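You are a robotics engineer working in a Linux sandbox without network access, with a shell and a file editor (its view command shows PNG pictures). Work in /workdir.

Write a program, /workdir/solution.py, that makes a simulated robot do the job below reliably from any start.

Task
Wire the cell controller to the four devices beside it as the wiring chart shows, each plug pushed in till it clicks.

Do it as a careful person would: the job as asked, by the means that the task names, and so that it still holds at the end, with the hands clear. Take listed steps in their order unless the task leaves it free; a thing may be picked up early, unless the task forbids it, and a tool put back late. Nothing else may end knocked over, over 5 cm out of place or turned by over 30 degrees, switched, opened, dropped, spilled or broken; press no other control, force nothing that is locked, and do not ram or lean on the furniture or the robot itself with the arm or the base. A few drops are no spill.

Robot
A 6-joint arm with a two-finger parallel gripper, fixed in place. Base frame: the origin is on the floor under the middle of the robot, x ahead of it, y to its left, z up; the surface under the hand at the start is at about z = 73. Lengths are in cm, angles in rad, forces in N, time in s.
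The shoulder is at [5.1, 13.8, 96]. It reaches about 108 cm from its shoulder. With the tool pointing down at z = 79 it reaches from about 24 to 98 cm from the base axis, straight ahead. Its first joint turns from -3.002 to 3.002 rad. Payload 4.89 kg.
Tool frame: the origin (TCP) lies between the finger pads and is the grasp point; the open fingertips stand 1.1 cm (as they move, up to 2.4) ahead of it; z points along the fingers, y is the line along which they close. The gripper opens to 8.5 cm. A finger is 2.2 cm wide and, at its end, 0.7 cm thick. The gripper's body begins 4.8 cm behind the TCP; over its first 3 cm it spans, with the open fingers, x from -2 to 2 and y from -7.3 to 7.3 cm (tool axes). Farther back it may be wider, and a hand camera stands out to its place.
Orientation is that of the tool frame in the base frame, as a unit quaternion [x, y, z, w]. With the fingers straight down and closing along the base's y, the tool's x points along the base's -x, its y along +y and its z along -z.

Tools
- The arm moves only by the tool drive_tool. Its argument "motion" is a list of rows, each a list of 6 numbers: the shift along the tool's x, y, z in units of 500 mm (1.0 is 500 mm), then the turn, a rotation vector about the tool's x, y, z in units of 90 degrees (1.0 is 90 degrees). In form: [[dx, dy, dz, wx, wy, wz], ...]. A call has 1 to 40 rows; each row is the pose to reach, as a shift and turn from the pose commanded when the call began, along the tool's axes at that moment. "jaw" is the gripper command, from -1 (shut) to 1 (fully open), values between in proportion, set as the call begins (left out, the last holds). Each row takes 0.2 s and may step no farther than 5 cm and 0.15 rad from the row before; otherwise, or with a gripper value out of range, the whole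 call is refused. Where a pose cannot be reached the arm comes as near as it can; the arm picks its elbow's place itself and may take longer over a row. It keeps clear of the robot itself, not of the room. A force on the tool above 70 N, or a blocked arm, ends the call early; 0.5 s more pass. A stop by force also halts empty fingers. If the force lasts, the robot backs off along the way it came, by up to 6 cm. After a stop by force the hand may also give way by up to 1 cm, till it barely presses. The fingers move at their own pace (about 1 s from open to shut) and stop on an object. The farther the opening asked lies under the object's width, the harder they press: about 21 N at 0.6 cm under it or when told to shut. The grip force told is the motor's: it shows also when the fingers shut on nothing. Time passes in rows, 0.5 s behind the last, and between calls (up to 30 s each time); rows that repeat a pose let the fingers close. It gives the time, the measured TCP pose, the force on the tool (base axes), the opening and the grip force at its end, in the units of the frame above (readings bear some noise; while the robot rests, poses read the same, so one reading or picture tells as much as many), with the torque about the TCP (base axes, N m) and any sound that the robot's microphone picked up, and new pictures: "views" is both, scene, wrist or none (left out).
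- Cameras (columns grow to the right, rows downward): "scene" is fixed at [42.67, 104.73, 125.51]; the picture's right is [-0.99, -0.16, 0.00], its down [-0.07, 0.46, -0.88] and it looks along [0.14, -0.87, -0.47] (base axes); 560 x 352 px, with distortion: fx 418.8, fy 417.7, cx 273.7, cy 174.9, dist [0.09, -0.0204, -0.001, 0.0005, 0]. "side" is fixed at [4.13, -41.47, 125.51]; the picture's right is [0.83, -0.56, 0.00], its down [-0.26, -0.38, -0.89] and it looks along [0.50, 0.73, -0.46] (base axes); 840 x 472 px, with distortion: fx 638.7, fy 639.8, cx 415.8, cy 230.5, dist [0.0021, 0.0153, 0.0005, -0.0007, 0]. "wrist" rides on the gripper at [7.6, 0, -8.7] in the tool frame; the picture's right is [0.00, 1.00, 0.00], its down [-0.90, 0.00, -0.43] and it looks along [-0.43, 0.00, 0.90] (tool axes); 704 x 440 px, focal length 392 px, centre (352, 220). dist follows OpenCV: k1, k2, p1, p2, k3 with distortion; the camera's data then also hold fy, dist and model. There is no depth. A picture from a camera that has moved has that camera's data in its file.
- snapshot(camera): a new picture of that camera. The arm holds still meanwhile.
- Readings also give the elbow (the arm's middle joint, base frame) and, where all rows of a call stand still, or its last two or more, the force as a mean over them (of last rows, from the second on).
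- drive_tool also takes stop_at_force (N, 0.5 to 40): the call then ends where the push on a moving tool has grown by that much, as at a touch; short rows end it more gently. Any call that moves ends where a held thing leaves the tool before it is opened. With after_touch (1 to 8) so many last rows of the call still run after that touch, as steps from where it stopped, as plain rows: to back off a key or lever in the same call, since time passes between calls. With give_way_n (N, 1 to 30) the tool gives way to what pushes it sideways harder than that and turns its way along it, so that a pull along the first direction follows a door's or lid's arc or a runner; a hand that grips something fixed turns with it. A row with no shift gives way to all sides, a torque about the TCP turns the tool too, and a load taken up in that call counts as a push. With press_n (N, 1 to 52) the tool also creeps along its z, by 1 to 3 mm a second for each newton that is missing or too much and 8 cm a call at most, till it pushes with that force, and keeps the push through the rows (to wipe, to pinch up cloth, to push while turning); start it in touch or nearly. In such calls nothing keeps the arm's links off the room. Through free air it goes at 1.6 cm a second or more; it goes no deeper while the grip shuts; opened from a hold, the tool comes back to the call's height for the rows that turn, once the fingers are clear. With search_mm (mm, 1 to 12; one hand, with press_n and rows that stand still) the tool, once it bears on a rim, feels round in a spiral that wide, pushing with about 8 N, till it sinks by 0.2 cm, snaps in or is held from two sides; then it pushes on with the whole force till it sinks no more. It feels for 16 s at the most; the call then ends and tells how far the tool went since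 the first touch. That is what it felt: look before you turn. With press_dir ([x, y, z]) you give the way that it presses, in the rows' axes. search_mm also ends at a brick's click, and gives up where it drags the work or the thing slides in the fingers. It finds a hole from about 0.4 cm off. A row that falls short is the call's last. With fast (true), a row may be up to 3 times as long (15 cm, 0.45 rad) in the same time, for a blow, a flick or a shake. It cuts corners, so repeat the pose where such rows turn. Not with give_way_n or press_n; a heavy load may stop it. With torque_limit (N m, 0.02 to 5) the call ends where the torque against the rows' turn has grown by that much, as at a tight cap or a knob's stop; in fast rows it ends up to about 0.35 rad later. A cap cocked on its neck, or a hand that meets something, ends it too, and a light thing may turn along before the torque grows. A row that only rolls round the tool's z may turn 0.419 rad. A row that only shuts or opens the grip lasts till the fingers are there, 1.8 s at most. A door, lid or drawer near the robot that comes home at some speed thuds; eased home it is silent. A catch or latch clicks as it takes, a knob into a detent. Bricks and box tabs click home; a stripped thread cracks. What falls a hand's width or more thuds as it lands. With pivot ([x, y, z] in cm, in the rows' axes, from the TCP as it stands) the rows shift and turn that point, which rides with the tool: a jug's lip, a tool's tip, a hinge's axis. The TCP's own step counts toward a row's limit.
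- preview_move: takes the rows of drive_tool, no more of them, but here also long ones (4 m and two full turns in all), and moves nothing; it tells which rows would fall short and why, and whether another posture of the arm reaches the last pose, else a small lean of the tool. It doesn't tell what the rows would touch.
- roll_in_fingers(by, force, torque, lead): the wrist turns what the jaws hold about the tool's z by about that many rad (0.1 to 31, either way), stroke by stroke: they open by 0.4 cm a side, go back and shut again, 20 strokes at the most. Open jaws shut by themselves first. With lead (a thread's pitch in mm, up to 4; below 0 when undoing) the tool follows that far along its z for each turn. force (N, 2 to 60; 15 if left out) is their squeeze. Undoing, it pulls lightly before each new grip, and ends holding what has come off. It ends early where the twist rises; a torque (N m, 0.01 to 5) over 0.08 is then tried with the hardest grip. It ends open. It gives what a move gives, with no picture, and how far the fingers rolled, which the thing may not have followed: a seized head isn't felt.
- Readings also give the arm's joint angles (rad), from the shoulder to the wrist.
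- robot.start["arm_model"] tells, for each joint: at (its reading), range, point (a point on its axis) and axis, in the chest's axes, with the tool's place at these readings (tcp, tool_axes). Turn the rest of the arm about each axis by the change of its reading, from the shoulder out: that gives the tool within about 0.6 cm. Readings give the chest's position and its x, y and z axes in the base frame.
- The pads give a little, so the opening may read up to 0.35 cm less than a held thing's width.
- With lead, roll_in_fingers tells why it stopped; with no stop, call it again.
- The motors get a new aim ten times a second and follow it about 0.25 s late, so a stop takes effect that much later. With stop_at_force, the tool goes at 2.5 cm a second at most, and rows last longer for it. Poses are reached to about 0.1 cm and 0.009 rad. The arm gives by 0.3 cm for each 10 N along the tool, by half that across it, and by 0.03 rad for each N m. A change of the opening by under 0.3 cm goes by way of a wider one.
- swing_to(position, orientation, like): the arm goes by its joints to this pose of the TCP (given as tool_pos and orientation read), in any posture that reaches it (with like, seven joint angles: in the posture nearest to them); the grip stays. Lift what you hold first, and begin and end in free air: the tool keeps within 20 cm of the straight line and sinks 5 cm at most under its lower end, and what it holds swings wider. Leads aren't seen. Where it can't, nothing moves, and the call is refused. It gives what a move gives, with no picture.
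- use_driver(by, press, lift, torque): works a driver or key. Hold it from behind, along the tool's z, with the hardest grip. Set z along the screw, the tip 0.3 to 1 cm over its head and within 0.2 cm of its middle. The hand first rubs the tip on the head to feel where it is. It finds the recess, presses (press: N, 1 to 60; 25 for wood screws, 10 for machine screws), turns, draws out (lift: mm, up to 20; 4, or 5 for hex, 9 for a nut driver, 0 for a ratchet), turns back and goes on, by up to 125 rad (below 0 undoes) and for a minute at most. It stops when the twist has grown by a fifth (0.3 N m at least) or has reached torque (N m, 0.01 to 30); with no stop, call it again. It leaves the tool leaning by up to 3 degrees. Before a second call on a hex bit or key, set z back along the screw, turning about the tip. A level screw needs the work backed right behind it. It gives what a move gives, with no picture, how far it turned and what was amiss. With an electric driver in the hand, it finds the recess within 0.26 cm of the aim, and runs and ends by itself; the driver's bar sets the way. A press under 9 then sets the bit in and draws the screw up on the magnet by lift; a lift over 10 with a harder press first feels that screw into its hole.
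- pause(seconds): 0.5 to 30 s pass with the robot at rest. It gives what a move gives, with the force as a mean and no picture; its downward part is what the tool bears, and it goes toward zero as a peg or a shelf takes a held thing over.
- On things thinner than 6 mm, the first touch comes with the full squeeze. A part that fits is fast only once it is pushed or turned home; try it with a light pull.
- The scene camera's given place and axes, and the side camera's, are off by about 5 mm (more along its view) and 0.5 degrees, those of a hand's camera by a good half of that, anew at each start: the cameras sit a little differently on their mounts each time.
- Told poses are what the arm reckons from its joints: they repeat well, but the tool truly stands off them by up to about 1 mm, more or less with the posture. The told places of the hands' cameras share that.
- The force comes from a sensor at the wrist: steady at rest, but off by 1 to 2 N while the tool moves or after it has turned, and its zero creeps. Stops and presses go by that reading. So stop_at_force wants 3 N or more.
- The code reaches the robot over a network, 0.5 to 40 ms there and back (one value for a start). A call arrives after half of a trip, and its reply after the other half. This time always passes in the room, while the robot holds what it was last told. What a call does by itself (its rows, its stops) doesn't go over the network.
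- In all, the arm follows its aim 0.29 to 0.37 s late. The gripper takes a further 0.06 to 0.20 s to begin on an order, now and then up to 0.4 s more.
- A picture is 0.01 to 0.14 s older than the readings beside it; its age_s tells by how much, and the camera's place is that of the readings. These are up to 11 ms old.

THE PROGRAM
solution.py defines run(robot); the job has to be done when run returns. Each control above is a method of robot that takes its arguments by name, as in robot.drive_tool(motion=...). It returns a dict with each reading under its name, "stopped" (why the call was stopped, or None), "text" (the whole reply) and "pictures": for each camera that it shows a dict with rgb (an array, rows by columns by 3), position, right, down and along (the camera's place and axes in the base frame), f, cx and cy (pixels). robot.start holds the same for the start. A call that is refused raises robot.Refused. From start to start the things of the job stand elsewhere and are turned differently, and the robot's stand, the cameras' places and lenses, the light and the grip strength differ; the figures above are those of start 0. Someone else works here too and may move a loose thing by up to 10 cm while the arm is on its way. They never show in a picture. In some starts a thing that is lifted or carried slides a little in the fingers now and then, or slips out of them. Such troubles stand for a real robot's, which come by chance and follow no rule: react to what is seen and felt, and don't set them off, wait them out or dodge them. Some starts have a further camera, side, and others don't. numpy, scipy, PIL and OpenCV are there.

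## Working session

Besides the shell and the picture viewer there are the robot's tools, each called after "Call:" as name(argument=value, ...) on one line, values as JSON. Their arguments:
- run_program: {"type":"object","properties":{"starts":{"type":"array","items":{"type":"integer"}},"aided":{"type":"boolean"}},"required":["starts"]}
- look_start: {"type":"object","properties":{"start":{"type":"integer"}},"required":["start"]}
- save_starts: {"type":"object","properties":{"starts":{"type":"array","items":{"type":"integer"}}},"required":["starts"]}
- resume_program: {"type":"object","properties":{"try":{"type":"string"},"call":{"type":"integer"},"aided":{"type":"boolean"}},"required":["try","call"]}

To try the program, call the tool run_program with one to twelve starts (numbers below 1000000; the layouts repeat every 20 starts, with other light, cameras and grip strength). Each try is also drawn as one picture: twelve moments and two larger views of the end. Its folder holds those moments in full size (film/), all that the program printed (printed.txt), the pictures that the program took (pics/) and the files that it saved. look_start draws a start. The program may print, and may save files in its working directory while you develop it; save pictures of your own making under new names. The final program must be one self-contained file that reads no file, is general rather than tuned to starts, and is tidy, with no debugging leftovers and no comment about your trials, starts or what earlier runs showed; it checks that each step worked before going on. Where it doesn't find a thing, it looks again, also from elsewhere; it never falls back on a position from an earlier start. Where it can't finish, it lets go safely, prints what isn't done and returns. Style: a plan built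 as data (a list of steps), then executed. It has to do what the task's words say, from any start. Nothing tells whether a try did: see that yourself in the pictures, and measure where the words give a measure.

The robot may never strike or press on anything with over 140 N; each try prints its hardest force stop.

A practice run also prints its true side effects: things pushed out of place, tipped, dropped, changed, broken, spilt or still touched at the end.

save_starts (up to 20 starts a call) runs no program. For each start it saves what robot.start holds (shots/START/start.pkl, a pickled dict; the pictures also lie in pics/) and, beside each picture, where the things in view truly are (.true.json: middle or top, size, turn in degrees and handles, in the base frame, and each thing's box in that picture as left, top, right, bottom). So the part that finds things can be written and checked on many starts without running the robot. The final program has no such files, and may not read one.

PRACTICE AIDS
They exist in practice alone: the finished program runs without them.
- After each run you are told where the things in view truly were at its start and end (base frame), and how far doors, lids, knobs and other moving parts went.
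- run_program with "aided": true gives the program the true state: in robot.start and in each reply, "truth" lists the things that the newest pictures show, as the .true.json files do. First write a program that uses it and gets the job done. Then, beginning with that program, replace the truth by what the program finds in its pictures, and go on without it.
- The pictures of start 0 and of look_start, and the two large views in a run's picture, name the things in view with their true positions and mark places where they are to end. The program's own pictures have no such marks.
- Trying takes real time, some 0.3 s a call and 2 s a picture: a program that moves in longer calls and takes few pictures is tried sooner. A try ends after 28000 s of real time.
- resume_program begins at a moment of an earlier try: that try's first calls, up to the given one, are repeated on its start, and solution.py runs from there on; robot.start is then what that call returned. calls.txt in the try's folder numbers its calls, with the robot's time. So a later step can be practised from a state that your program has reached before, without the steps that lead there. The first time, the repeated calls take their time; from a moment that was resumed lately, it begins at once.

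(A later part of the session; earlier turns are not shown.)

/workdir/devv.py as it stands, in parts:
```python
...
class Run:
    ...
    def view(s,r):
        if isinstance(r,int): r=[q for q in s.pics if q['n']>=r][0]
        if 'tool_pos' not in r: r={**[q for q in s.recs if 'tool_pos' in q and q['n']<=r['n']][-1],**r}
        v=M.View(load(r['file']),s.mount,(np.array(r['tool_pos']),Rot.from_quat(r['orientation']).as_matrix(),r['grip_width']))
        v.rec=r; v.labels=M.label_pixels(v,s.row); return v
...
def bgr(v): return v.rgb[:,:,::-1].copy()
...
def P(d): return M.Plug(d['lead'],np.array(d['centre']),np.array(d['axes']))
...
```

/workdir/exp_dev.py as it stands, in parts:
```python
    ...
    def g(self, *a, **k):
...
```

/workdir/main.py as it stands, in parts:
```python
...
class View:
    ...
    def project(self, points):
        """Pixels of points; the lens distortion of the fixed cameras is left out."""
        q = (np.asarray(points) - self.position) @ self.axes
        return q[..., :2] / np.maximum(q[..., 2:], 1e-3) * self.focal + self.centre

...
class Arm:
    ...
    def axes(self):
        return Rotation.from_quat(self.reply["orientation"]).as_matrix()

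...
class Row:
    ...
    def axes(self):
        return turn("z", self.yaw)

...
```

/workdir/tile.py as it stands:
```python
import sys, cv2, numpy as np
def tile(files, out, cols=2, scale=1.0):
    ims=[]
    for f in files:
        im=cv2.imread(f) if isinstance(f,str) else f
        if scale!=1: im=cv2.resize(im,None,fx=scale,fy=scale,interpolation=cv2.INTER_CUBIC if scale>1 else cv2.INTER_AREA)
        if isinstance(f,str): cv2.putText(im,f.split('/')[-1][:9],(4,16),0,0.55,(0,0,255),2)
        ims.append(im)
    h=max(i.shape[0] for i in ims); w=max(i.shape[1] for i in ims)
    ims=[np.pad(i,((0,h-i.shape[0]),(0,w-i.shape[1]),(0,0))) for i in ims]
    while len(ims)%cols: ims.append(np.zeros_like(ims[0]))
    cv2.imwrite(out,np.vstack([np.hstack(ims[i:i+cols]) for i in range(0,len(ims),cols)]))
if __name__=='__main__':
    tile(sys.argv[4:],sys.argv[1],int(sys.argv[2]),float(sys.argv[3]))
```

```bash
cd /workdir; cat src/45_grips.py src/40_clutter.py
```

```text
# ---------------------------------------------------------------- grips

FINGER_HALF_WIDTH = 1.1
TILT = deg(14)      # lets the knuckles pass the housings when a plug is pushed home


@dataclass
class Grip:
    """The fingers come down at `landing`, counted from the tip, and push cables aside on their way from there.
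    If the landing is raised they come down shut and spread over the plug."""
    use: str            # "wire" the plug, "shift" it to a better place, "pull" it out by its cable, "lift" the lead
    tip: np.ndarray     # between the fingertips
    yaw: float
    tilt: float
    opening: float
    cost: float = 0.0
    landing: np.ndarray = field(default_factory=lambda: np.zeros(3))
    draw: np.ndarray = field(default_factory=lambda: np.zeros(3))   # the level move that frees the held plug

    def axes(self):
        return hand(self.yaw, self.tilt)

    @property
    def first_opening(self):
        return 0.0 if self.landing[2] > 0 else self.opening

    def pose(self, offset=0.0, back=0.0):
        return self.tip + offset - (fingertip(0) + back) * self.axes[:, 2], self.axes


def cable_is_there(lead, grip, view):
    across = grip.tip + 0.2 * UP + np.linspace(-0.8, 0.8, 17)[:, None] * grip.axes[:, 1]
    return np.any(view.sample(view.labels, across[None], UNKNOWN, cv2.INTER_NEAREST) == LEADS.index(lead))


@functools.cache
def hand_points(opening):
    fingers = np.concatenate([fill(*b) for b in finger_boxes(opening)])
    return np.concatenate([fingers, fingers * [1, -1, 1], fill((-4, -4, -25), (4, 4, -6.6), 2),
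                           fill((4, -4.5, -12), (10, 4.5, -7), 2)])


def hand_fits(row, seated, position, axes, opening):
    """Whether the hand stays clear of the housings, the chart behind them and the seated plugs."""
    points = row.local(hand_points(opening) @ axes.T + position)
    boxes = [housing_box(row, housing) for housing in HOUSINGS] + [((6, -99, 0), (99, 99, 99))]
    boxes += [(row.local(plug.centre) - BODY - [0.7, 0, 0], row.local(plug.centre) + BODY) for plug in seated]
    return not any(np.all((points > np.subtract(low, 0.2)) & (points < np.add(high, 0.2)), 1).any()
                   for low, high in boxes)


def crowding(points, tip, axes, opening, firmness=0.7):
    """The cost of how deep things, each 0.2 cm round a point, reach into the way of fingers that come down:
    3 for a graze, 40 for a pinch. Firmness weighs what stands higher than the fingertips."""
    x, y, z = ((points - tip) @ axes).T
    depth = np.minimum(np.minimum(FINGER_HALF_WIDTH - np.abs(x), opening / 2 + 0.75 - np.abs(y)) + 0.2,
                       firmness * (0.2 - z))
    deepest = np.partition(np.r_[depth, [-9] * 3], -3)[-3]
    return np.interp(deepest, [-0.3, 0.05, 0.3, 0.55, 1.0], [0, 0.6, 3, 14, 40])


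class Clutter:
    """The cables and plugs around something that is to be taken, and the ways for the fingers through them."""

    def __init__(self, row, cables, plugs, fits):
        self.row, self.cables, self.fits = row, cables, fits
        parts = np.r_[fill(0.1 - BODY, BODY - 0.1, 0.3), fill((-2.2, -0.15, 0), (2.5, 0.15, 0.15), 0.3)]
        self.solids = np.concatenate([np.zeros((0, 3))] + [plug.world(parts) for plug in plugs])

    def crowding(self, tip, axes, opening):
        return crowding(self.cables, tip, axes, opening) + self.blocking(tip, axes, opening)

    def blocking(self, tip, axes, opening):
        return crowding(self.solids, tip, axes, opening, 3)

    def headings(self, yaw):
        return [y for y in (yaw, yaw + np.pi) if abs(wrap(y - self.row.yaw)) < deg(105)]

    def at(self, use, point, yaw, tilt, opening, floor, cost):
        """The grip with the least tilt that fits, as a list of one or none."""
        tilts = np.arange(-deg(32) if use == "lift" else tilt, deg(43), deg(4))
        for tilt in sorted(tilts, key=abs):
            grip = Grip(use, np.r_[point[:2], floor + FINGER_HALF_WIDTH * abs(np.sin(tilt))], yaw, tilt, opening, cost)
            if self.fits(grip):
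                return [grip]
        return []

    def approaches(self, grip, top):
        """The grip taken straight down, by sliding along the plug, and by spreading over its top."""
        tip, axes, opening = grip.tip, grip.axes, grip.opening
        ahead, aside = heading(grip.yaw), heading(grip.yaw + np.pi / 2)
        cost = grip.cost + self.blocking(tip, axes, opening)
        yield replace(grip, cost=cost + crowding(self.cables, tip, axes, opening))
        slides = (-1.4, -0.7, 0.7, 1.4) + (() if grip.use == "lift" else (-2.8, -2.1, 2.1, 2.8, 3.5, 4.2))
        for slide in slides:
            landing = slide * ahead
            extra = self.crowding(tip + landing, axes, opening) + self.blocking(tip + landing / 2, axes, opening)
            yield replace(grip, landing=landing, cost=cost + extra + 1 + 0.6 * abs(slide))
        rise = (top + 0.1 + FINGER_HALF_WIDTH * abs(np.sin(grip.tilt)) - tip[2]) * UP
        missed = self.cables[(self.cables - tip - rise) @ axes[:, 2] > 0.1]
        cost += 2 + 0.5 * crowding(missed, tip, axes, opening)
        for u, v in itertools.product((-1.2, 0, 1.2), np.arange(-2.8, 2.9, 0.4)):
            landing = u * ahead + v * aside + rise
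            extra = self.crowding(tip + landing, axes, 0)
            yield replace(grip, landing=landing, cost=cost + extra + 0.6 * np.hypot(u, v))

    def cheapest(self, grips, failed):
        """The cheapest grip that the hand can take, as a list of one or none. It keeps away from failed ones."""
        grips = [replace(grip, cost=grip.cost + 5 * sum(np.linalg.norm(grip.tip - other.tip) < 0.9
                                                        and np.linalg.norm(grip.landing - other.landing) < 0.9
                                                        for other in failed)) for grip in grips]
        fitting = (grip for grip in sorted(grips, key=lambda grip: grip.cost)
                   if self.fits(replace(grip, tip=grip.tip + grip.landing, opening=grip.first_opening)))
        return list(itertools.islice(fitting, 1))

    def on_lead(self, points, costs):
        """Grips to lift a lead by. The points lie along its cable, each with a cost of its own."""
        others = self.cables
        for k in np.unique(np.round(points[:, :2] / 0.6), axis=0, return_index=True)[1]:
            distance = np.linalg.norm(points - points[k], axis=1)
            near = points[distance < 1.1]
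            middle = points[distance < 0.5].mean(0)
            _, spread, directions = np.linalg.svd((near - near.mean(0))[:, :2], full_matrices=False)
            if len(near) < 8 or spread[0] < 2.2 * spread[1] or costs[k] > costs.min() + 8:
                continue
            self.cables = np.r_[others, points[distance > 2.4]]
            height = middle[2] - self.row.origin[2]
            for yaw, depth in itertools.product(self.headings(np.arctan2(*directions[0, ::-1])),
                                                {min(depth, height - 0.05) for depth in (0.8, 1.6)}):
                twist = abs(wrap(yaw - np.arctan2(middle[1], middle[0])))
                floor, cost = middle[2] - depth, costs[k] + 0.3 * twist + 2 * (height - depth)
                for grip in self.at("lift", middle, yaw, 0.0, 1.4, floor, cost):
                    yield from list(self.approaches(grip, middle[2] + 0.5))
        self.cables = others


class GripFinder(Clutter):
    """Ways to take a plug that lies among cables and other plugs."""

    def __init__(self, row, plug, cables, neighbours, fits):
        super().__init__(row, cables, neighbours, fits)
        self.plug = plug

    def crowding_at(self, centre, yaw):
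        """The crowding that the plug would have there, around its body and its tip."""
        axes, tip = hand(yaw, TILT), centre - 0.3 * UP
        return self.crowding(tip - 0.3 * heading(yaw), axes, 3) + 0.2 * self.crowding(tip + 1.8 * heading(yaw), axes, 0)

    def on_body(self, use, alongs, least_tilt):
        """Grips along the plug. Skewed fingers turn the plug as they shut, and pass the housings better."""
        plug, table = self.plug, self.row.origin[2]
        top = plug.world(CORNERS * BODY)[:, 2].max()
        spans = ((2.7, 0), (2.2, 0), (2.8, deg(12)), (3.2, deg(22)))
        for along, (opening, skew), lean, lift, yaw in itertools.product(alongs, spans, (0, deg(12)), (0, 0.25),
                                                                         self.headings(plug.yaw)):
            if use == "wire" and yaw != plug.yaw:
                continue
            point = plug.world([along, 0, 0])
            cost = abs(along + 0.3) + abs(2.7 - opening) + 2 * lean + 2 * lift + 8 * skew + (0 if use == "wire" else 7)
            yaw -= skew * np.sign(wrap(yaw - self.row.yaw))
            floor = max(point[2] - 0.5, table + 0.2) + lift
            for grip in self.at(use, point, yaw, least_tilt + lean, opening, floor, cost):
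                for option in self.approaches(grip, top):
                    yield self.with_draw(option, along)

    def with_draw(self, grip, along):
        """The held plug goes to where the fingers came down, and back from there till its tip is uncovered."""
        plug, front = self.plug, BODY[0] + TIP[KIND[self.plug.lead]]
        grip.draw = grip.landing * [1, 1, 0]
        u, v, height = plug.local(self.cables - grip.draw).T
        above = np.sort(u[(u > along) & (u < front + 0.3) & (np.abs(v) < 1.0) & (height > 0.2)])
        if len(above) > 2:
            grip.draw = grip.draw - (front + 0.6 - above[1]) * heading(plug.yaw)
            grip.cost += 0.3 * (front + 0.6 - above[1])
        if self.row.local(plug.world([front, 0, 0]) + grip.draw)[0] > -0.3 and grip.draw @ heading(self.row.yaw) > 0:
            grip.cost += 50
        return grip

    def on_cable(self, cable, clear):
        """Grips close behind the plug, to draw it a little way back or aside."""
        for k in range(2, min(len(cable) - 2, 12)):
            if clear[k - 1:k + 2].min() < 0.5:
                continue
            toward = unit((cable[k - 2] - cable[k + 2]) * [1, 1, 0])
            floor = max(cable[k, 2] - 0.8, self.row.origin[2] + 0.05)
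            for yaw in self.headings(np.arctan2(toward[1], toward[0])):
                for grip in self.at("pull", cable[k], yaw, deg(4), 1.4, floor, 10 + 0.2 * k):
                    extra, grip.draw = min(self.draws(grip, toward), key=lambda pair: pair[0])
                    grip.cost += extra
                    yield from self.approaches(grip, cable[k, 2] + 0.5)

    def draws(self, grip, toward):
        """Level moves of a held cable, with their costs."""
        for back, aside in itertools.product((2.5, 4, 6), (0, -2.5, 2.5)):
            draw = aside * np.cross(UP, toward) - back * toward
            lands = self.plug.centre + 0.85 * draw
            x = self.row.local(lands)[0]
            cost = 0.15 * np.linalg.norm(draw) + max(x + 6.5, 0, -20 - x) + 0.1 * self.crowding_at(lands, self.plug.yaw)
            cost += 0.15 * max(self.crowding(grip.tip + share * draw, grip.axes, 0.5) for share in (0.5, 1))
            yield cost + (0 if self.fits(replace(grip, tip=grip.tip + draw)) else 99), draw

    def best(self, least_tilt, cable, clear, failed):
        found = []
        for least_cost, grips in ((0, self.on_body("wire", (-0.3, 0.0, -0.7, -1.1), least_tilt)),
                                  (7, self.on_body("shift", (-1.9, -0.3, 0.7, 1.3, 1.9), deg(6))),
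                                  (10, self.on_cable(cable, clear))):
            if all(grip.cost > least_cost for grip in found):
                found += self.cheapest(grips, failed)
        return min(found, key=lambda grip: grip.cost, default=None)

    def pinned(self):
        """Whether a cable lies across the plug's own, close behind it."""
        u, v, height = self.plug.local(self.cables).T
        return np.sum((u < 0) & (u > -9) & (np.abs(v) < 1 - 0.2 * u) & (height > -0.2)) > 5


# ---------------------------------------------------------------- cables

CABLE_STEP = 0.5


def trace_cable(plug, views, row, steps=30):
    """Points along the cable behind a plug, as far as it can be followed, and how clearly each shows."""
    own = LEADS.index(plug.lead)
    maps = [cv2.GaussianBlur(np.float32(v.labels == own) - np.float32(v.labels == TABLE), (0, 0), 1.5) for v in views]
    bends = np.array(list(itertools.product(deg([-21, -14, -7, 0, 7, 14, 21]), deg([-12, -5, 0, 5, 12]))))
    paths = plug.world([[[-BODY[0] - RELIEF, 0, 0]]])
    angles, gains = np.array([[plug.yaw + np.pi, -plug.axes[2, 0]]]), np.ones((1, 1))
    scores = np.zeros(1)
    for _ in range(steps):
        yaw, pitch = np.moveaxis(angles[:, None] + bends, -1, 0)
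        ends = paths[:, None, -1] + CABLE_STEP * np.stack(
            [np.cos(yaw) * np.cos(pitch), np.sin(yaw) * np.cos(pitch), np.sin(pitch)], -1)
        ends[..., 2] = np.maximum(ends[..., 2], row.origin[2] + 0.15)
        shown = np.array([view.sample(image, ends) for view, image in zip(views, maps)])
        gain = 0.7 * shown.mean(0) + 0.3 * np.minimum(shown.min(0), 0.5) / 0.5
        total = scores[:, None] + gain - 1.5 * np.sum(bends ** 2, 1) - 0.2 * pitch ** 2
        order = np.argsort(-total.ravel())
        firsts = np.unique(np.round(ends.reshape(-1, 3)[order] / 0.1), axis=0, return_index=True)[1]
        path, bend = np.unravel_index(order[np.sort(firsts)[:80]], total.shape)
        paths = np.concatenate([paths[path], ends[path, bend][:, None]], 1)
        gains = np.c_[gains[path], gain[path, bend]]
        angles, scores = np.c_[yaw[path, bend], pitch[path, bend]], total[path, bend]
    end = np.argmax(np.cumsum(gains[0] - 0.1)) + 1
    return paths[0, :end], gains[0, :end]


def find_cables(views, row, place, plugs):
    """For each lead, points along the middle of its cable near a place: where no view shows the table,
    and the views agree on the lead better than they do just above, below and beside."""
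    told = [view.labels for view in views]
    for plug in plugs:
        views = without(without(views, plug.lead, solids_of([plug])), "black", solids_of([plug])[2:])
    tables = [np.uint8(~grow(view.labels != TABLE, 1)) for view in views]
    x, y, _ = row.local(place)
    grid = np.stack(np.meshgrid(np.arange(0.2, 5.5, 0.2), np.arange(x - 13, min(x + 9, 0), 0.15),
                                np.arange(y - 10, y + 10, 0.15), indexing="ij"), -1)[..., [1, 2, 0]]
    points = row.world(grid.reshape(-1, *grid.shape[2:]))
    labels = np.array([view.sample(t, points, UNKNOWN, cv2.INTER_NEAREST) for view, t in zip(views, told)])
    empty = np.any([view.sample(t, points, 0, cv2.INTER_NEAREST) for view, t in zip(views, tables)], 0)
    found = {}
    for k, lead in enumerate(LEADS):
        maybe = (np.sum(labels == k, 0) >= 2) & ~empty
        if maybe.any():
            score = np.zeros(maybe.shape, np.float32)
            for view in views:
                soft = cv2.GaussianBlur(np.float32(view.labels == k), (0, 0), 2)
                score[maybe] += map_coordinates(soft, view.project(points[maybe]).T[::-1], order=1)
            best = maximum_filter(score.reshape(grid.shape[:3]), (13, 5, 5)).reshape(score.shape)
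            against = np.sum((labels < UNKNOWN) & (labels != k), 0) * (points[..., 2] > row.origin[2] + 1.5)
            maybe &= (score > 0.93 * best) & (score > 1.2 + 0.6 * against)
        on_plugs = [lying_across(views, plug, k) for plug in plugs if plug.lead != lead]
        found[lead] = np.concatenate([points[maybe]] + on_plugs)
    return found


def lying_across(views, plug, label):
    """Points of a cable that lies on top of a plug."""
    points = plug.world(fill((-1.3, -0.7, BODY[2] + 0.2), (1.1, 0.7, BODY[2] + 0.2), 0.15))
    shown = [view.sample(view.labels, points[None], UNKNOWN, cv2.INTER_NEAREST)[0] for view in views]
    points = points[(np.sum(np.equal(shown, label), 0) >= 2) & ~np.any(np.equal(shown, TABLE), 0)]
    return points if len(points) > 8 else points[:0]


def cores(view):
    """The view's labels without the dim rims of the coloured leads, which would hide a black cable across them."""
    colourful = np.ptp(cv2.GaussianBlur(view.rgb.astype(np.float32), (0, 0), 0.6), axis=-1)
    labels = view.labels.copy()
    for k, lead in enumerate(LEADS):
        if lead != "black":
            own = view.labels == k
            labels[own & (colourful < 0.55 * cv2.dilate(colourful * own, np.ones((9, 9), np.uint8)))] = UNKNOWN
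    return labels


def line(angle, cells):
    """A kernel in the shape of a line."""
    kernel = np.zeros((cells, cells), np.uint8)
    end = np.round(cells // 2 * heading(angle)[:2]).astype(int)
    return cv2.line(kernel, (cells // 2 - end).tolist(), (cells // 2 + end).tolist(), 1)


class TableMap:
    """Which lead shows where on the table, in the row frame, each place from the nearest view."""
    CELL = 0.1

    def __init__(self, views, row):
        x, y = np.meshgrid(*[np.arange(low, high, self.CELL) for low, high in zip(*AREA)], indexing="ij")
        self.places = np.stack([x, y], -1)
        points = row.world(np.stack([x, y, np.full_like(x, 0.3)], -1))
        labels, nearest = np.full(x.shape, UNKNOWN), np.full(x.shape, np.inf)
        for view in views:
            distance = np.linalg.norm(points - view.position, axis=-1)
            better = (view.sample(np.uint8(~gripper_outline(view, 5)), points) > 0) & (distance < nearest)
            labels[better] = view.sample(cores(view), points, UNKNOWN, cv2.INTER_NEAREST)[better]
            nearest[better] = distance[better]
        self.table = labels == TABLE
        self.masks = {}
        for k, lead in enumerate(LEADS):
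            count, parts = cv2.connectedComponents(np.uint8(grow(labels == k, 5)))
            self.masks[lead] = (labels == k) & (np.bincount(parts[solid(labels == k, 2)], minlength=count) > 130)[parts]

    def cells(self, lead):
        return self.places[self.masks[lead]]

    def clearance(self, leads):
        """A function that gives the distance of places from those leads."""
        taken = np.any([np.zeros_like(self.table)] + [self.masks[lead] for lead in leads], 0)
        distance = distance_transform_edt(~taken, self.CELL) if taken.any() else np.full(taken.shape, 99.0)
        return lambda places: map_coordinates(distance, np.moveaxis((places - AREA[0]) / self.CELL, -1, 0),
                                              order=0, mode="nearest")

    def touching(self):
        """The pairs of leads that touch or cross, each in both orders."""
        near = {lead: grow(mask, 3) for lead, mask in self.masks.items()}
        return {(a, b) for a, b in itertools.permutations(LEADS, 2) if np.sum(near[a] & near[b]) > 15}

    def lying_on(self, lead):
        """For each other lead, how surely it lies on this one, up to 1: it shows in the gaps of this one."""
        own = np.uint8(self.masks[lead])

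        def bridged(angle):
            pieces = cv2.morphologyEx(own, cv2.MORPH_OPEN, line(angle, 9))
            return cv2.morphologyEx(pieces, cv2.MORPH_CLOSE, line(angle, 37))

        gaps = np.any([bridged(angle) for angle in np.arange(0, np.pi, deg(11.25))], 0) & ~grow(own, 1) & ~self.table
        return {other: np.clip(np.sum(gaps & grow(self.masks[other], 3)) / 8 - 0.25, 0, 1) for other in LEADS}
```

```bash
cd /workdir; ls runs | tail -30; cat lg.py; cat mkres.py; cat exp_log.py; cat exp_dev.py; cat stops.py; cat wid.py
```

```text
026_start155
026_start156
026_start175
027_start160
027_start161
027_start162
027_start163
027_start165
027_start166
027_start168
027_start169
027_start177
027_start178
027_start179
027_start195
028_start195
029_start195
030_start195
031_start202
031_start204
031_start206
031_start208
031_start209
031_start214
031_start215
031_start216
031_start219
031_start228
031_start235
031_start255
from devv import *
import sys
for a in sys.argv[1:]:
    run,lo,hi=a.split(':'); R=Run(run if '_' in run else glob.glob(f'runs/*_start{run}')[-1][5:]); print(a)
    for r in R.recs:
        if 'tool_pos' in r and int(lo)<=r['n']<=int(hi):
            A=Rot.from_quat(r['orientation']).as_matrix()
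            print(' ',r['n'],r['tag'].split()[-1],R.row.local(r['tool_pos']).round(1),'yaw',round(np.degrees(M.wrap(np.arctan2(-A[0,1],A[1,1])-R.row.yaw))),'F',np.round(r['contact_force'],1),r['grip_width'],'t',r['t'],r.get('heard') or '',str(r.get('stopped') or '')[8:50],r['kw'].get('motion'))
from devv import *
import sys,pickle,os
# mkres.py EXP.py RUN:CALL ... : solution.py for resume_program; EXP defines go(job, info)
st=pickle.load(open(glob.glob('shots/*/start.pkl')[0],'rb')); S=[]
for a in sys.argv[2:]:
    run,n=a.split(':'); n=int(n); R=Run(run); r=[r for r in R.recs if r['n']==n and 'tool_pos' in r][0]
    notes=[q['note'] for q in R.recs if 'note' in q and q['n']<=n]; last=lambda k:([q[k] for q in notes if k in q] or [None])[-1]
    S.append(dict(name=a,pos=r['tool_pos'],row=[R.row.origin.tolist(),R.row.yaw,R.row.offsets],mount=R.mount.tolist(),seated=last('seated') or [],lift=last("lift"),held=last("held"),way=last('way'),lead=r['tag'].split()[0]))
model={k:np.asarray(v).tolist() for k,v in st['arm_model'].items()}
os.system('./build.sh exp_log.py exp_dev.py')
open('solution.py','a').write(f'''
STATES={S!r}
{open(sys.argv[1]).read()}
def run(robot):
    spy=Spy(robot); spy.start={{**robot.start,"arm_model":{model!r},"chest position":{np.asarray(st["chest position"]).tolist()!r}}}
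    info=min(STATES,key=lambda s:np.linalg.norm(np.subtract(s["pos"],robot.start["tool_pos"])))
    job=Job(spy); job.row=Row(np.array(info["row"][0]),*info["row"][1:]); job.arm.mount=np.array(info["mount"]); job.seated=set(map(tuple,info["seated"]))
    spy.note(row=info["row"],mount=info["mount"])
    try: go(job,info)
    except Exception: traceback.print_exc(file=__import__("sys").stdout)
    print("END real", round(time.time() - spy.t0), "calls", spy.n, dict(CNT))
''')
import json, time
LOG = open("log.jsonl", "w")
class Spy:
    """dev only: logs every call, with the truth."""
    def __init__(s, robot):
        s.r = robot; s.start = robot.start; s.Refused = robot.Refused; s.n = 0; s.tag = ""; s.truth = []; s.t0 = time.time()
    def __getattr__(s, name):
        f = getattr(s.r, name)
        def call(**kw):
            r = f(**kw); s.n += 1
            if r.get("truth") is not None and r.get("pictures"): s.truth = r["truth"]
            rec = {k: v for k, v in r.items() if k not in ("pictures", "text") and not k.startswith(("chest", "joints allow", "elbow"))}
            rec.update(n=s.n, call=name, tag=s.tag, real=round(time.time() - s.t0, 1), kw={k: (len(v) if k == "motion" else v) for k, v in kw.items()},
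                       cams={c: [float(v) for v in p["position"]] for c, p in (r.get("pictures") or {}).items()})
            LOG.write(json.dumps(rec, default=lambda o: np.asarray(o).tolist()) + "\n"); LOG.flush()
            return r
        return call
    def note(s, **kw):
        LOG.write(json.dumps(dict(note=kw, n=s.n), default=lambda o: np.asarray(o).tolist()) + "\n"); LOG.flush()
import traceback
OUT = []; CNT = Counter()
def _wrap(name):
    f = getattr(Job, name)
    def g(self, *a, **k):
        spy = self.robot; old = spy.tag
        step = bool(a) and isinstance(a[0], Step)
        spy.tag = (f"{a[0].lead} {name}" if step else name if name in ("scan", "survey", "reseat") else (old.split() or [""])[0] + " " + name)
        if step:
            CNT[name] += 1
            if name != "connect": OUT.append(f"{spy.n} {name} {a[0].lead}")
        try:
            out = f(self, *a, **k)
            if name == "survey": spy.note(row=[self.row.origin, self.row.yaw, self.row.offsets], mount=self.arm.mount)
            if name == "scan": spy.note(loose=[vars(p) for p in self.loose.values()], seated=list(self.seated), burden=self.burden)
            if name == "choose_grip":
                p = a[1]; spy.note(grip=vars(out), plug=vars(p), socket=a[0], seated=list(self.seated), neighbours=[vars(q) for q in a[2]], spot=self.spot)
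                q = self.row.local(p.centre)
                OUT.append(f"{spy.n} {p.lead} {a[0][1]} {q[0]:.1f},{q[1]:.1f},{q[2]:.1f} {np.degrees(wrap(p.yaw - self.row.yaw)):.0f} m{p.match:.2f} {out.use} t{np.degrees(out.tilt):.0f} L{(out.landing @ p.axes).round(1)} c{out.cost:.1f} {'pinned' * int(self.pinned)}")
            if name == "way_to_bed":
                spy.note(lift=vars(a[1]), way=[w[0] for w in out[1]]); e, s = self.row.local([out[1][-1][0], out[1][2][0]])
                OUT.append(f"   at {self.row.local(a[1].tip).round(1)} yaw {np.degrees(wrap(a[1].yaw - self.row.yaw)):.0f} c{a[1].cost:.1f} L{a[1].landing.round(1)} -> {e[:2].round()} from {s.round()}")
            if name == "lift_clear": OUT.append(f"{spy.n}   clear {out} hang {a[1]:.0f} at {self.row.local(self.arm.position).round()}")
            if name == "take" and self.held is not None: spy.note(held=vars(self.held))
            return out
        except Trouble as t:
            if not hasattr(t, "seen"): t.seen = 1; spy.note(trouble=str(t)); OUT.append(f"{spy.n} ! {t}"); print(spy.n, end=" ! ")
            raise
        finally:
            spy.tag = old
            open("steps.txt", "w").write("\n".join(OUT) + "\n")
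    setattr(Job, name, g)
for _n in "survey scan search inspect choose_grip take carry enter push_home let_go connect check free unplug grip_middle way_to_bed lift_clear reseat".split():
    _wrap(_n)
_run = run
def run(robot):
    spy = Spy(robot)
    try: _run(spy)
    except Exception: traceback.print_exc(file=__import__("sys").stdout)
    print("END real", round(time.time() - spy.t0), "calls", spy.n, dict(CNT))
from devv import *
import sys
for run in sys.argv[1:]:
    R=Run(run); k=0
    for r in R.recs:
        if r.get('stopped') or (r.get('heard') and 'snap'!=r['heard']):
            k+=1
            if k>7: break
            A=Rot.from_quat(r['orientation']).as_matrix()
            print(run,r['n'],r['tag'],R.row.local(r['tool_pos']).round(1),'tilt',round(np.degrees(np.arcsin(A[:,2]@M.heading(R.row.yaw)))),np.round(r['contact_force']),r.get('heard'),str(r.get('stopped'))[:70])
from devv import *
import sys
for run in sys.argv[1:]:
  for d in sorted(glob.glob(f'runs/{run}*')):
    R=Run(d[5:]); o=[]; w=None; feel=0
    for r in R.recs:
        if 'grip_width' in r: w=r['grip_width']
        n=r.get('note',{})
        if 'held' in n: o.append(f"{n['held']['lead'][:3]}{'' if w>1.53 and w<1.65 else f'({w})'}")
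        if 'lift' in n: o.append('F')
        if 'trouble' in n: o.append('!')
        if 'search_mm' in r.get('kw',{}): o.append('s')
    print(d[5:],' '.join(o))
```

```bash
cd /workdir; cat > gent.py <<'E'
from devv import *
import sys
rows=[]
for run in sys.argv[1:]:
  for d in sorted(glob.glob(f'runs/{run}*')):
    try: R=Run(d[5:])
    except Exception as e: continue
    recs=[r for r in R.recs if 'tool_pos' in r]
    notes=[r for r in R.recs if 'note' in r and 'grip' in r['note']]
    for i,r in enumerate(recs[:-1]):
        j=r['kw'].get('jaw')
        if j is not None and abs((j+1)*4.25-1.72)<0.01:
            nx=recs[i+1]; g=[q for q in notes if q['n']<r['n']][-1]['note']
            rows.append((d[5:],r['n'],r['tag'].split()[0],g['grip']['use'],round(g['grip']['cost'],1),g['grip']['opening'],r['grip_width'],r['grip_force'],np.round(r['contact_force']).tolist(),nx['grip_width'],nx['grip_force'],np.round(nx['contact_force']).tolist(),str(nx.get('stopped'))[:60], round(nx['t']-r['t'],1)))
import collections
print(len(rows)); print(sorted(collections.Counter(r[6] for r in rows).items())); print(sorted(collections.Counter(round(r[7]) for r in rows).items()))
print(sorted(collections.Counter(r[9] for r in rows).items()))
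for r in rows:
    if r[6]>1.785 or r[7]>1.5 or r[12]!='None' or np.linalg.norm(r[11])>5: print(r)
E
python gent.py 025 026 031; python lg.py 031_start215:252:263
```

```text
518
[(1.66, 19), (1.67, 24), (1.68, 65), (1.7, 11), (1.71, 46), (1.72, 104), (1.73, 55), (1.75, 24), (1.76, 132), (1.77, 15), (1.78, 11), (1.8, 4), (1.82, 1), (1.84, 2), (1.88, 1), (1.89, 2), (1.95, 1), (2.05, 1)]
[(0, 497), (1, 11), (2, 3), (3, 1), (4, 1), (5, 3), (8, 1), (10, 1)]
[(0.0, 1), (0.29, 1), (1.24, 1), (1.58, 28), (1.59, 98), (1.6, 269), (1.61, 104), (1.63, 2), (1.64, 1), (1.65, 1), (1.66, 1), (1.67, 1), (1.68, 3), (1.73, 2), (2.76, 1), (2.8, 1), (2.82, 1), (2.87, 1), (2.97, 1)]
('025_start120', 191, 'black', 'wire', 5.8, 2.7, 1.89, 2.9, [0.0, -0.0, 0.0], 2.82, 0.0, [0.0, -1.0, -0.0], 'None', 1.5)
('025_start120', 419, 'red', 'wire', 1.3, 2.7, 1.82, 2.5, [0.0, -0.0, 0.0], 1.63, 27.2, [-1.0, 0.0, 0.0], 'None', 1.5)
('025_start121', 428, 'purple', 'wire', 1.4, 2.2, 1.8, 0.3, [0.0, -0.0, 0.0], 1.6, 20.7, [-0.0, -0.0, 0.0], 'None', 1.3)
('026_start147', 189, 'black', 'wire', 0.9, 2.7, 1.89, 4.9, [-1.0, 1.0, -0.0], 2.8, 0.0, [-1.0, 0.0, -0.0], 'None', 1.2)
('026_start155', 405, 'purple', 'wire', 14.0, 2.7, 1.8, 2.4, [-0.0, 1.0, 0.0], 1.63, 20.5, [0.0, 1.0, 2.0], 'None', 1.2)
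('026_start156', 86, 'yellow', 'wire', 4.0, 3.2, 1.95, 8.2, [-1.0, 0.0, 0.0], 2.87, 0.1, [1.0, 1.0, -0.0], 'None', 1.5)
('026_start156', 100, 'yellow', 'wire', 5.4, 3.2, 2.05, 9.9, [-2.0, -1.0, 0.0], 2.97, 0.2, [0.0, 0.0, -1.0], 'None', 1.5)
('031_start214', 124, 'black', 'shift', 9.7, 2.7, 1.8, 0.8, [-1.0, -2.0, 3.0], 1.61, 34.1, [0.0, -1.0, 3.0], 'None', 1.5)
('031_start215', 258, 'green', 'wire', 3.6, 2.7, 1.8, 4.1, [-1.0, 0.0, -0.0], 1.24, 0.1, [3.0, 0.0, -2.0], 'stopped in row 1: the force on the tool passed its limit at ', 0.9)
('031_start255', 258, 'green', 'wire', 3.7, 2.7, 1.84, 2.3, [-0.0, 0.0, -0.0], 0.29, 30.0, [0.0, 0.0, 0.0], 'None', 1.4)
('031_start255', 273, 'green', 'wire', 4.9, 2.7, 1.88, 4.7, [-0.0, -0.0, -0.0], 2.76, 0.1, [-0.0, 0.0, -0.0], 'None', 1.2)
('031_start255', 287, 'green', 'wire', 6.5, 2.7, 1.84, 5.4, [0.0, 1.0, -0.0], 1.68, 29.2, [-0.0, -0.0, 5.0], 'None', 1.5)
031_start215:252:263
  252 inspect [-16.1  20.   16.9] yaw 0 F [0.7 0.  0. ] 8.53 t 669.2   5
  253 inspect [-9.3 12.  15.2] yaw 0 F [ 0.3 -0.2  0.7] 8.53 t 671.0   5
  254 take [-14.9  18.9   7.4] yaw 17 F [ 0.5 -0.4 -0.4] 2.67 t 675.5   10
  255 take [-14.3  19.1   6.3] yaw 17 F [ 0.6 -0.5 -0.5] 2.67 t 676.7   1
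  256 take [-12.8  19.5   3.1] yaw 17 F [ 0.2 -0.2  0.3] 2.67 t 678.9   5
  257 take [-10.8  20.1   3.1] yaw 17 F [-0.7 -0.3  0. ] 2.67 t 680.6   4
  258 take [-10.8  20.1   3.1] yaw 17 F [-0.7  0.1 -0.4] 1.8 t 682.3   3
  259 take [-12.5  19.3   7.9] yaw 12 F [ 2.8  0.  -2.3] 1.24 t 683.2  in row 1: the force on the tool passed its 2
  260 let_go [-12.8  19.3   8.2] yaw 12 F [-0.2  0.3  0.1] 2.17 t 684.3   2
  261 let_go [-13.9  19.1  10. ] yaw 12 F [ 0.4  0.2 -0.4] 2.17 t 685.9   2
  262 scan [-21.7  32.9  28. ] yaw 0 F [-0.2  0.   0.2] 8.53 t 688.4   9
  263 scan [-21.7  11.   27.9] yaw 0 F [0.  0.8 0.2] 8.53 t 690.8   8
```

```bash
cd /workdir; cat pp.py; cat devv.py; ls runs/031_start215/pics | wc -l; grep -n -E "^ *25[0-9]|^ *26[0-2]" runs/031_start215/calls.txt | cut -c1-200; cat runs/031_start215/steps.txt; cat runs/031_start255/steps.txt
```

```text
import sys,cv2,numpy as np
from tile import tile
d=sys.argv[1]; ims=[]
for n in sys.argv[2].split(','):
    im=cv2.resize(cv2.imread(f'runs/{d}/pics/{int(n):03d}_wrist.png'),(560,350),interpolation=cv2.INTER_AREA); cv2.putText(im,n,(5,20),0,.7,(255,255,255),2); ims.append(im)
tile(ims,'v/a.png',3)
from dev import *
from tile import tile
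import main as M
from scipy.spatial.transform import Rotation as Rot
class Run:
    def __init__(s,name):
        s.recs=runlog(name); n=[r for r in s.recs if 'note' in r and 'row' in r['note']][0]['note']
        s.row=M.Row(np.array(n['row'][0]),n['row'][1],n['row'][2]); s.mount=np.array(n['mount'])
        s.pics=[r for r in s.recs if 'file' in r]
    def view(s,r):
        if isinstance(r,int): r=[q for q in s.pics if q['n']>=r][0]
        if 'tool_pos' not in r: r={**[q for q in s.recs if 'tool_pos' in q and q['n']<=r['n']][-1],**r}
        v=M.View(load(r['file']),s.mount,(np.array(r['tool_pos']),Rot.from_quat(r['orientation']).as_matrix(),r['grip_width']))
        v.rec=r; v.labels=M.label_pixels(v,s.row); return v
PAL=np.array([(255,120,40),(40,220,40),(30,30,255),(20,140,255),(0,0,0),(200,40,150),(30,240,255),(128,128,128),(255,255,255)],np.uint8)
def bgr(v): return v.rgb[:,:,::-1].copy()
def truths(r,lead):
    T=r.get('truth') or []; T=T['things'] if isinstance(T,dict) else T; out=[]
    for t in T:
        if t['name']==lead+' plug':
            yaw=M.deg(t.get('yaw',0)+90); out.append((np.array(t['centre'])+M.heading(yaw)*(0.45-M.TIP[M.KIND[lead]]/2),yaw,t))
    return out
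def draw(im,v,p,col=(255,255,255)):
    for s in M.plug_solids(p.lead):
        cv2.polylines(im,[cv2.convexHull((v.project(p.world(s))*8).astype(np.int32))],True,col,1,cv2.LINE_AA,3)
def top(R,views,z=0.7,s=7,x0=-34,x1=3,y0=-48,y1=48):
    Y,X=np.meshgrid(np.arange(y1,y0,-1/s),np.arange(x1,x0,-1/s)); P=R.row.world(np.stack([X,Y,np.full_like(X,z)],-1))
    best=np.full(X.shape,1e9); out=np.zeros(X.shape+(3,),np.uint8)
    for v in views:
        ok=v.sample(np.float32(~M.gripper_outline(v,4)),P)>.5; d=np.where(ok,np.linalg.norm(P-v.position,axis=-1),1e9)
        m=d<best; out[m]=v.sample(bgr(v),P)[m]; best[m]=d[m]
    return out,(lambda q:np.stack([(y1-np.asarray(q)[...,1])*s,(x1-np.asarray(q)[...,0])*s],-1).astype(np.int32))
def P(d): return M.Plug(d['lead'],np.array(d['centre']),np.array(d['axes']))
def cases(runs,pat='',only=None):
    """(name,R,note,plug,close views,overview views) for each grip"""
    import re
    for run in runs:
        R=Run(run)
        for r in R.recs:
            g=r.get('note',{})
            if 'grip' in g and re.search(pat,g['grip']['use']) and (only is None or f"{run[9:]}:{r['n']}" in only):
                pics=[q for q in R.pics if q['n']<=r['n']]; k=len(pics)-3; j=k
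                while j>0 and pics[j-1]['tag'].endswith('scan'): j-=1
                yield f"{run[9:]}:{r['n']}",R,g,P(g['plug']),[R.view(q) for q in pics[k:]],(lambda R=R,s=pics[j:k][-4:]:[R.view(q) for q in s]),r['n']
def show_grip(v,p,g,text,S=300):
    im=bgr(v); draw(im,v,p); A=M.hand(g['yaw'],g['tilt']); tip=np.array(g['tip']); L=np.array(g.get('landing',np.zeros(3)))
    for t,o,col in ((tip+L,0 if L[2] else g['opening'],(255,255,0)),(tip,g['opening'],(255,0,255))):
        for s in (-1,1):
            q=t+np.array([[a,s*(o/2+b),0] for a,b in ((-1.1,0),(1.1,0),(1.1,.75),(-1.1,.75))])@A.T
            cv2.polylines(im,[v.project(q).astype(np.int32)],True,col,1,cv2.LINE_AA)
    cv2.arrowedLine(im,*[tuple(v.project(x).astype(int).tolist()) for x in (tip,tip+np.array(g['draw']))],(255,0,255),1,cv2.LINE_AA)
    c=v.project(p.centre).astype(int); x0=np.clip(c[0]-120,0,464); y0=np.clip(c[1]-140,0,200); im=cv2.resize(im[y0:y0+240,x0:x0+240],(S,S))
    for c,w in (((255,255,255),3),((0,0,0),1)): cv2.putText(im,text,(3,S-8),0,.48,c,w)
    return im
348
250:250 661.7 s drive_tool
251:251 667.4 s drive_tool
252:252 669.2 s drive_tool
253:253 671.0 s drive_tool
254:254 675.5 s drive_tool
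255:255 676.7 s drive_tool
256:256 678.9 s drive_tool
257:257 680.6 s drive_tool
258:258 682.3 s drive_tool
259:259 683.2 s drive_tool
260:260 684.3 s drive_tool
261:261 685.9 s drive_tool
262:262 688.4 s drive_tool
14 yellow SIGNAL -3.3,-17.3,0.7 -19 m0.99 wire t14 L[0. 0. 0.] c0.0 
37 yellow 7 -2.3,-13.3,0.7 3 m0.99 wire t14 L[0. 0. 0.] c0.0 
60 blue DATA -6.4,21.9,0.7 3 m0.99 wire t14 L[0. 0. 0.] c0.0 
82 blue 1 -6.9,17.1,0.7 -32 m0.99 wire t14 L[0. 0. 0.] c0.0 
104 black VENT -4.1,-3.9,0.7 12 m0.98 wire t14 L[0. 0. 0.] c0.0 pinned
127 black 5 -5.2,-0.6,0.7 49 m0.99 wire t14 L[0. 0. 0.] c0.0 pinned
147 free red
   at [-21.5  15.    0. ] yaw 76 c1.5 L[0. 0. 0.] -> [-32.   2.] from [-12.   9.  25.]
156   clear True hang 22 at [-21.  15.  43.]
168 red POWER -14.9,12.4,0.7 21 m0.99 wire t14 L[0. 0. 0.] c0.0 
190 red 3 -11.8,4.1,0.7 -44 m0.99 wire t14 L[0. 0. 0.] c0.0 
209 free green
   at [-19.1  22.2   0. ] yaw -21 c2.0 L[0. 0. 0.] -> [-28.  22.] from [-8. 15. 26.]
218   clear True hang 22 at [-19.  22.  45.]
230 green 2 -13.3,11.8,0.7 -17 m0.99 wire t14 L[0. 0. 0.] c0.2 pinned
253 green DATA -9.2,20.6,0.8 17 m0.99 wire t26 L[-2.1 -0.  -0.2] c3.6 pinned
259 ! the fingers shut to 1.24 cm at the green lead
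268 green DATA -7.9,20.1,0.9 15 m0.99 wire t14 L[0. 0. 0.] c2.2 pinned
288 free orange
   at [-27.2  -7.1   0. ] yaw 6 c2.3 L[0. 0. 0.] -> [-32.  10.] from [-14.  -5.  26.]
297   clear True hang 23 at [-27.  -7.  41.]
310 orange POWER -11.9,2.5,0.7 -28 m0.99 wire t14 L[0. 0. 0.] c0.0 pinned
333 orange 4 -8.0,-3.9,0.7 34 m0.99 wire t14 L[0. 0. 0.] c0.4 pinned
343 ! the orange lead is caught
353 orange 4 -9.1,-4.6,0.7 39 m0.99 wire t14 L[-1.2 -1.2  1.3] c3.0 pinned
377 free purple
   at [-27.3 -24.5   0.1] yaw 6 c5.8 L[0. 0. 0.] -> [-32.  -6.] from [-14. -27.  32.]
386   clear True hang 28 at [-27. -24.  47.]
399 purple 6 -18.9,-9.4,0.7 -28 m0.99 wire t26 L[0. 0. 0.] c2.6 
422 purple CLAMP -17.8,-22.6,0.7 -75 m0.99 wire t26 L[0. 0. 0.] c2.7 
437 check None
14 yellow SIGNAL -3.3,-17.3,0.7 -19 m0.99 wire t14 L[0. 0. 0.] c0.0 
37 yellow 7 -2.5,-13.5,0.7 7 m0.99 wire t14 L[0. 0. 0.] c0.0 
60 blue DATA -6.3,21.9,0.7 3 m0.99 wire t14 L[0. 0. 0.] c0.0 
82 blue 1 -6.7,17.1,0.7 -31 m0.99 wire t14 L[0. 0. 0.] c0.0 
104 black VENT -4.1,-4.0,0.7 13 m0.98 wire t14 L[0. 0. 0.] c0.0 pinned
127 black 5 -5.2,-0.7,0.7 50 m0.99 wire t14 L[0. 0. 0.] c0.0 pinned
147 free red
   at [-21.5  15.    0. ] yaw 77 c1.8 L[0. 0. 0.] -> [-31.   5.] from [-10.   9.  26.]
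156   clear True hang 22 at [-21.  15.  44.]
168 red POWER -13.5,12.4,0.7 10 m0.99 wire t14 L[0. 0. 0.] c0.0 
190 red 3 -12.0,3.5,0.7 -49 m0.99 wire t14 L[0. 0. 0.] c0.0 
209 free green
   at [-19.7  21.3   0. ] yaw -22 c1.9 L[0. 0. 0.] -> [-28.  22.] from [-8. 15. 25.]
218   clear True hang 22 at [-20.  21.  45.]
230 green 2 -12.9,12.5,0.7 -12 m0.99 wire t26 L[0. 0. 0.] c1.2 pinned
253 green DATA -9.3,20.4,0.9 17 m0.99 wire t26 L[-1.4 -0.  -0.2] c3.7 pinned
259 ! the fingers shut to 0.29 cm at the green lead
268 green DATA -8.3,21.0,0.8 20 m0.99 wire t14 L[-2.8 -0.  -0.4] c4.9 pinned
273 ! the fingers shut to 1.88 cm at the green lead
282 green DATA -8.3,20.9,0.8 21 m0.99 wire t26 L[-2.8 -0.  -0.4] c6.5 pinned
289 ! the green plug lies on its side
295 unplug green
308 free green
   at [-23.7  11.9   0. ] yaw 98 c1.6 L[0. 0. 0.] -> [-31.  22.] from [-15.   8.  25.]
317   clear True hang 22 at [-24.  12.  42.]
329 green DATA -15.1,12.2,0.7 -43 m0.99 wire t14 L[0. 0. 0.] c0.9 pinned
352 green 2 -21.7,3.0,0.7 -79 m0.98 wire t14 L[0. 0. 0.] c0.0 
371 free orange
   at [-27.3  -7.    0. ] yaw 11 c2.1 L[0. 0. 0.] -> [-31.   9.] from [-14.  -5.  26.]
380   clear True hang 23 at [-27.  -7.  41.]
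392 orange POWER -11.5,1.4,0.7 -29 m0.98 wire t14 L[0. 0. 0.] c0.2 pinned
415 orange 4 -7.8,-4.2,0.7 33 m0.99 wire t14 L[0.  0.8 1.3] c2.8 pinned
439 free purple
   at [-27.2 -24.7   0.1] yaw 10 c5.8 L[0. 0. 0.] -> [-31.  -5.] from [-14. -26.  32.]
448   clear True hang 28 at [-27. -25.  47.]
461 purple 6 -19.2,-9.0,0.7 -32 m0.99 wire t14 L[-2.8  0.   0. ] c3.0 
485 purple CLAMP -18.5,-22.2,0.7 -77 m0.99 wire t14 L[0. 0. 0.] c0.3 
500 check None
```

```bash
cd /workdir; cat > t_g215.py <<'E'
from devv import *
ims=[]
for run,ns in (('031_start215',(251,252,253,254)),('031_start255',(251,252,253,254)),('031_start255',(280,281,282,283))):
    R=Run(run)
    g=[r for r in R.recs if 'grip' in r.get('note',{}) and r['n']<=ns[-1]][-1]['note']; p=P(g['plug']); print(p.axes.round(2))
    for n in ns:
        v=R.view(n); im=bgr(v); c=v.project(p.centre).astype(int); h=70 if n!=ns[-1] else 130
        x0=np.clip(c[0]-h,0,704-2*h); y0=np.clip(c[1]-h,0,440-2*h); ims.append(cv2.resize(im[y0:y0+2*h,x0:x0+2*h],(340,340),interpolation=cv2.INTER_CUBIC))
tile(ims,'v/a.png',4)
E
python t_g215.py
```

```text
[[ 0.95 -0.29  0.1 ]
 [ 0.29  0.96 -0.01]
 [-0.09  0.04  0.99]]
[[ 0.94 -0.3   0.17]
 [ 0.3   0.95  0.02]
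 [-0.17  0.03  0.99]]
[[ 0.93 -0.35  0.15]
 [ 0.35  0.94  0.01]
 [-0.14  0.04  0.99]]
```

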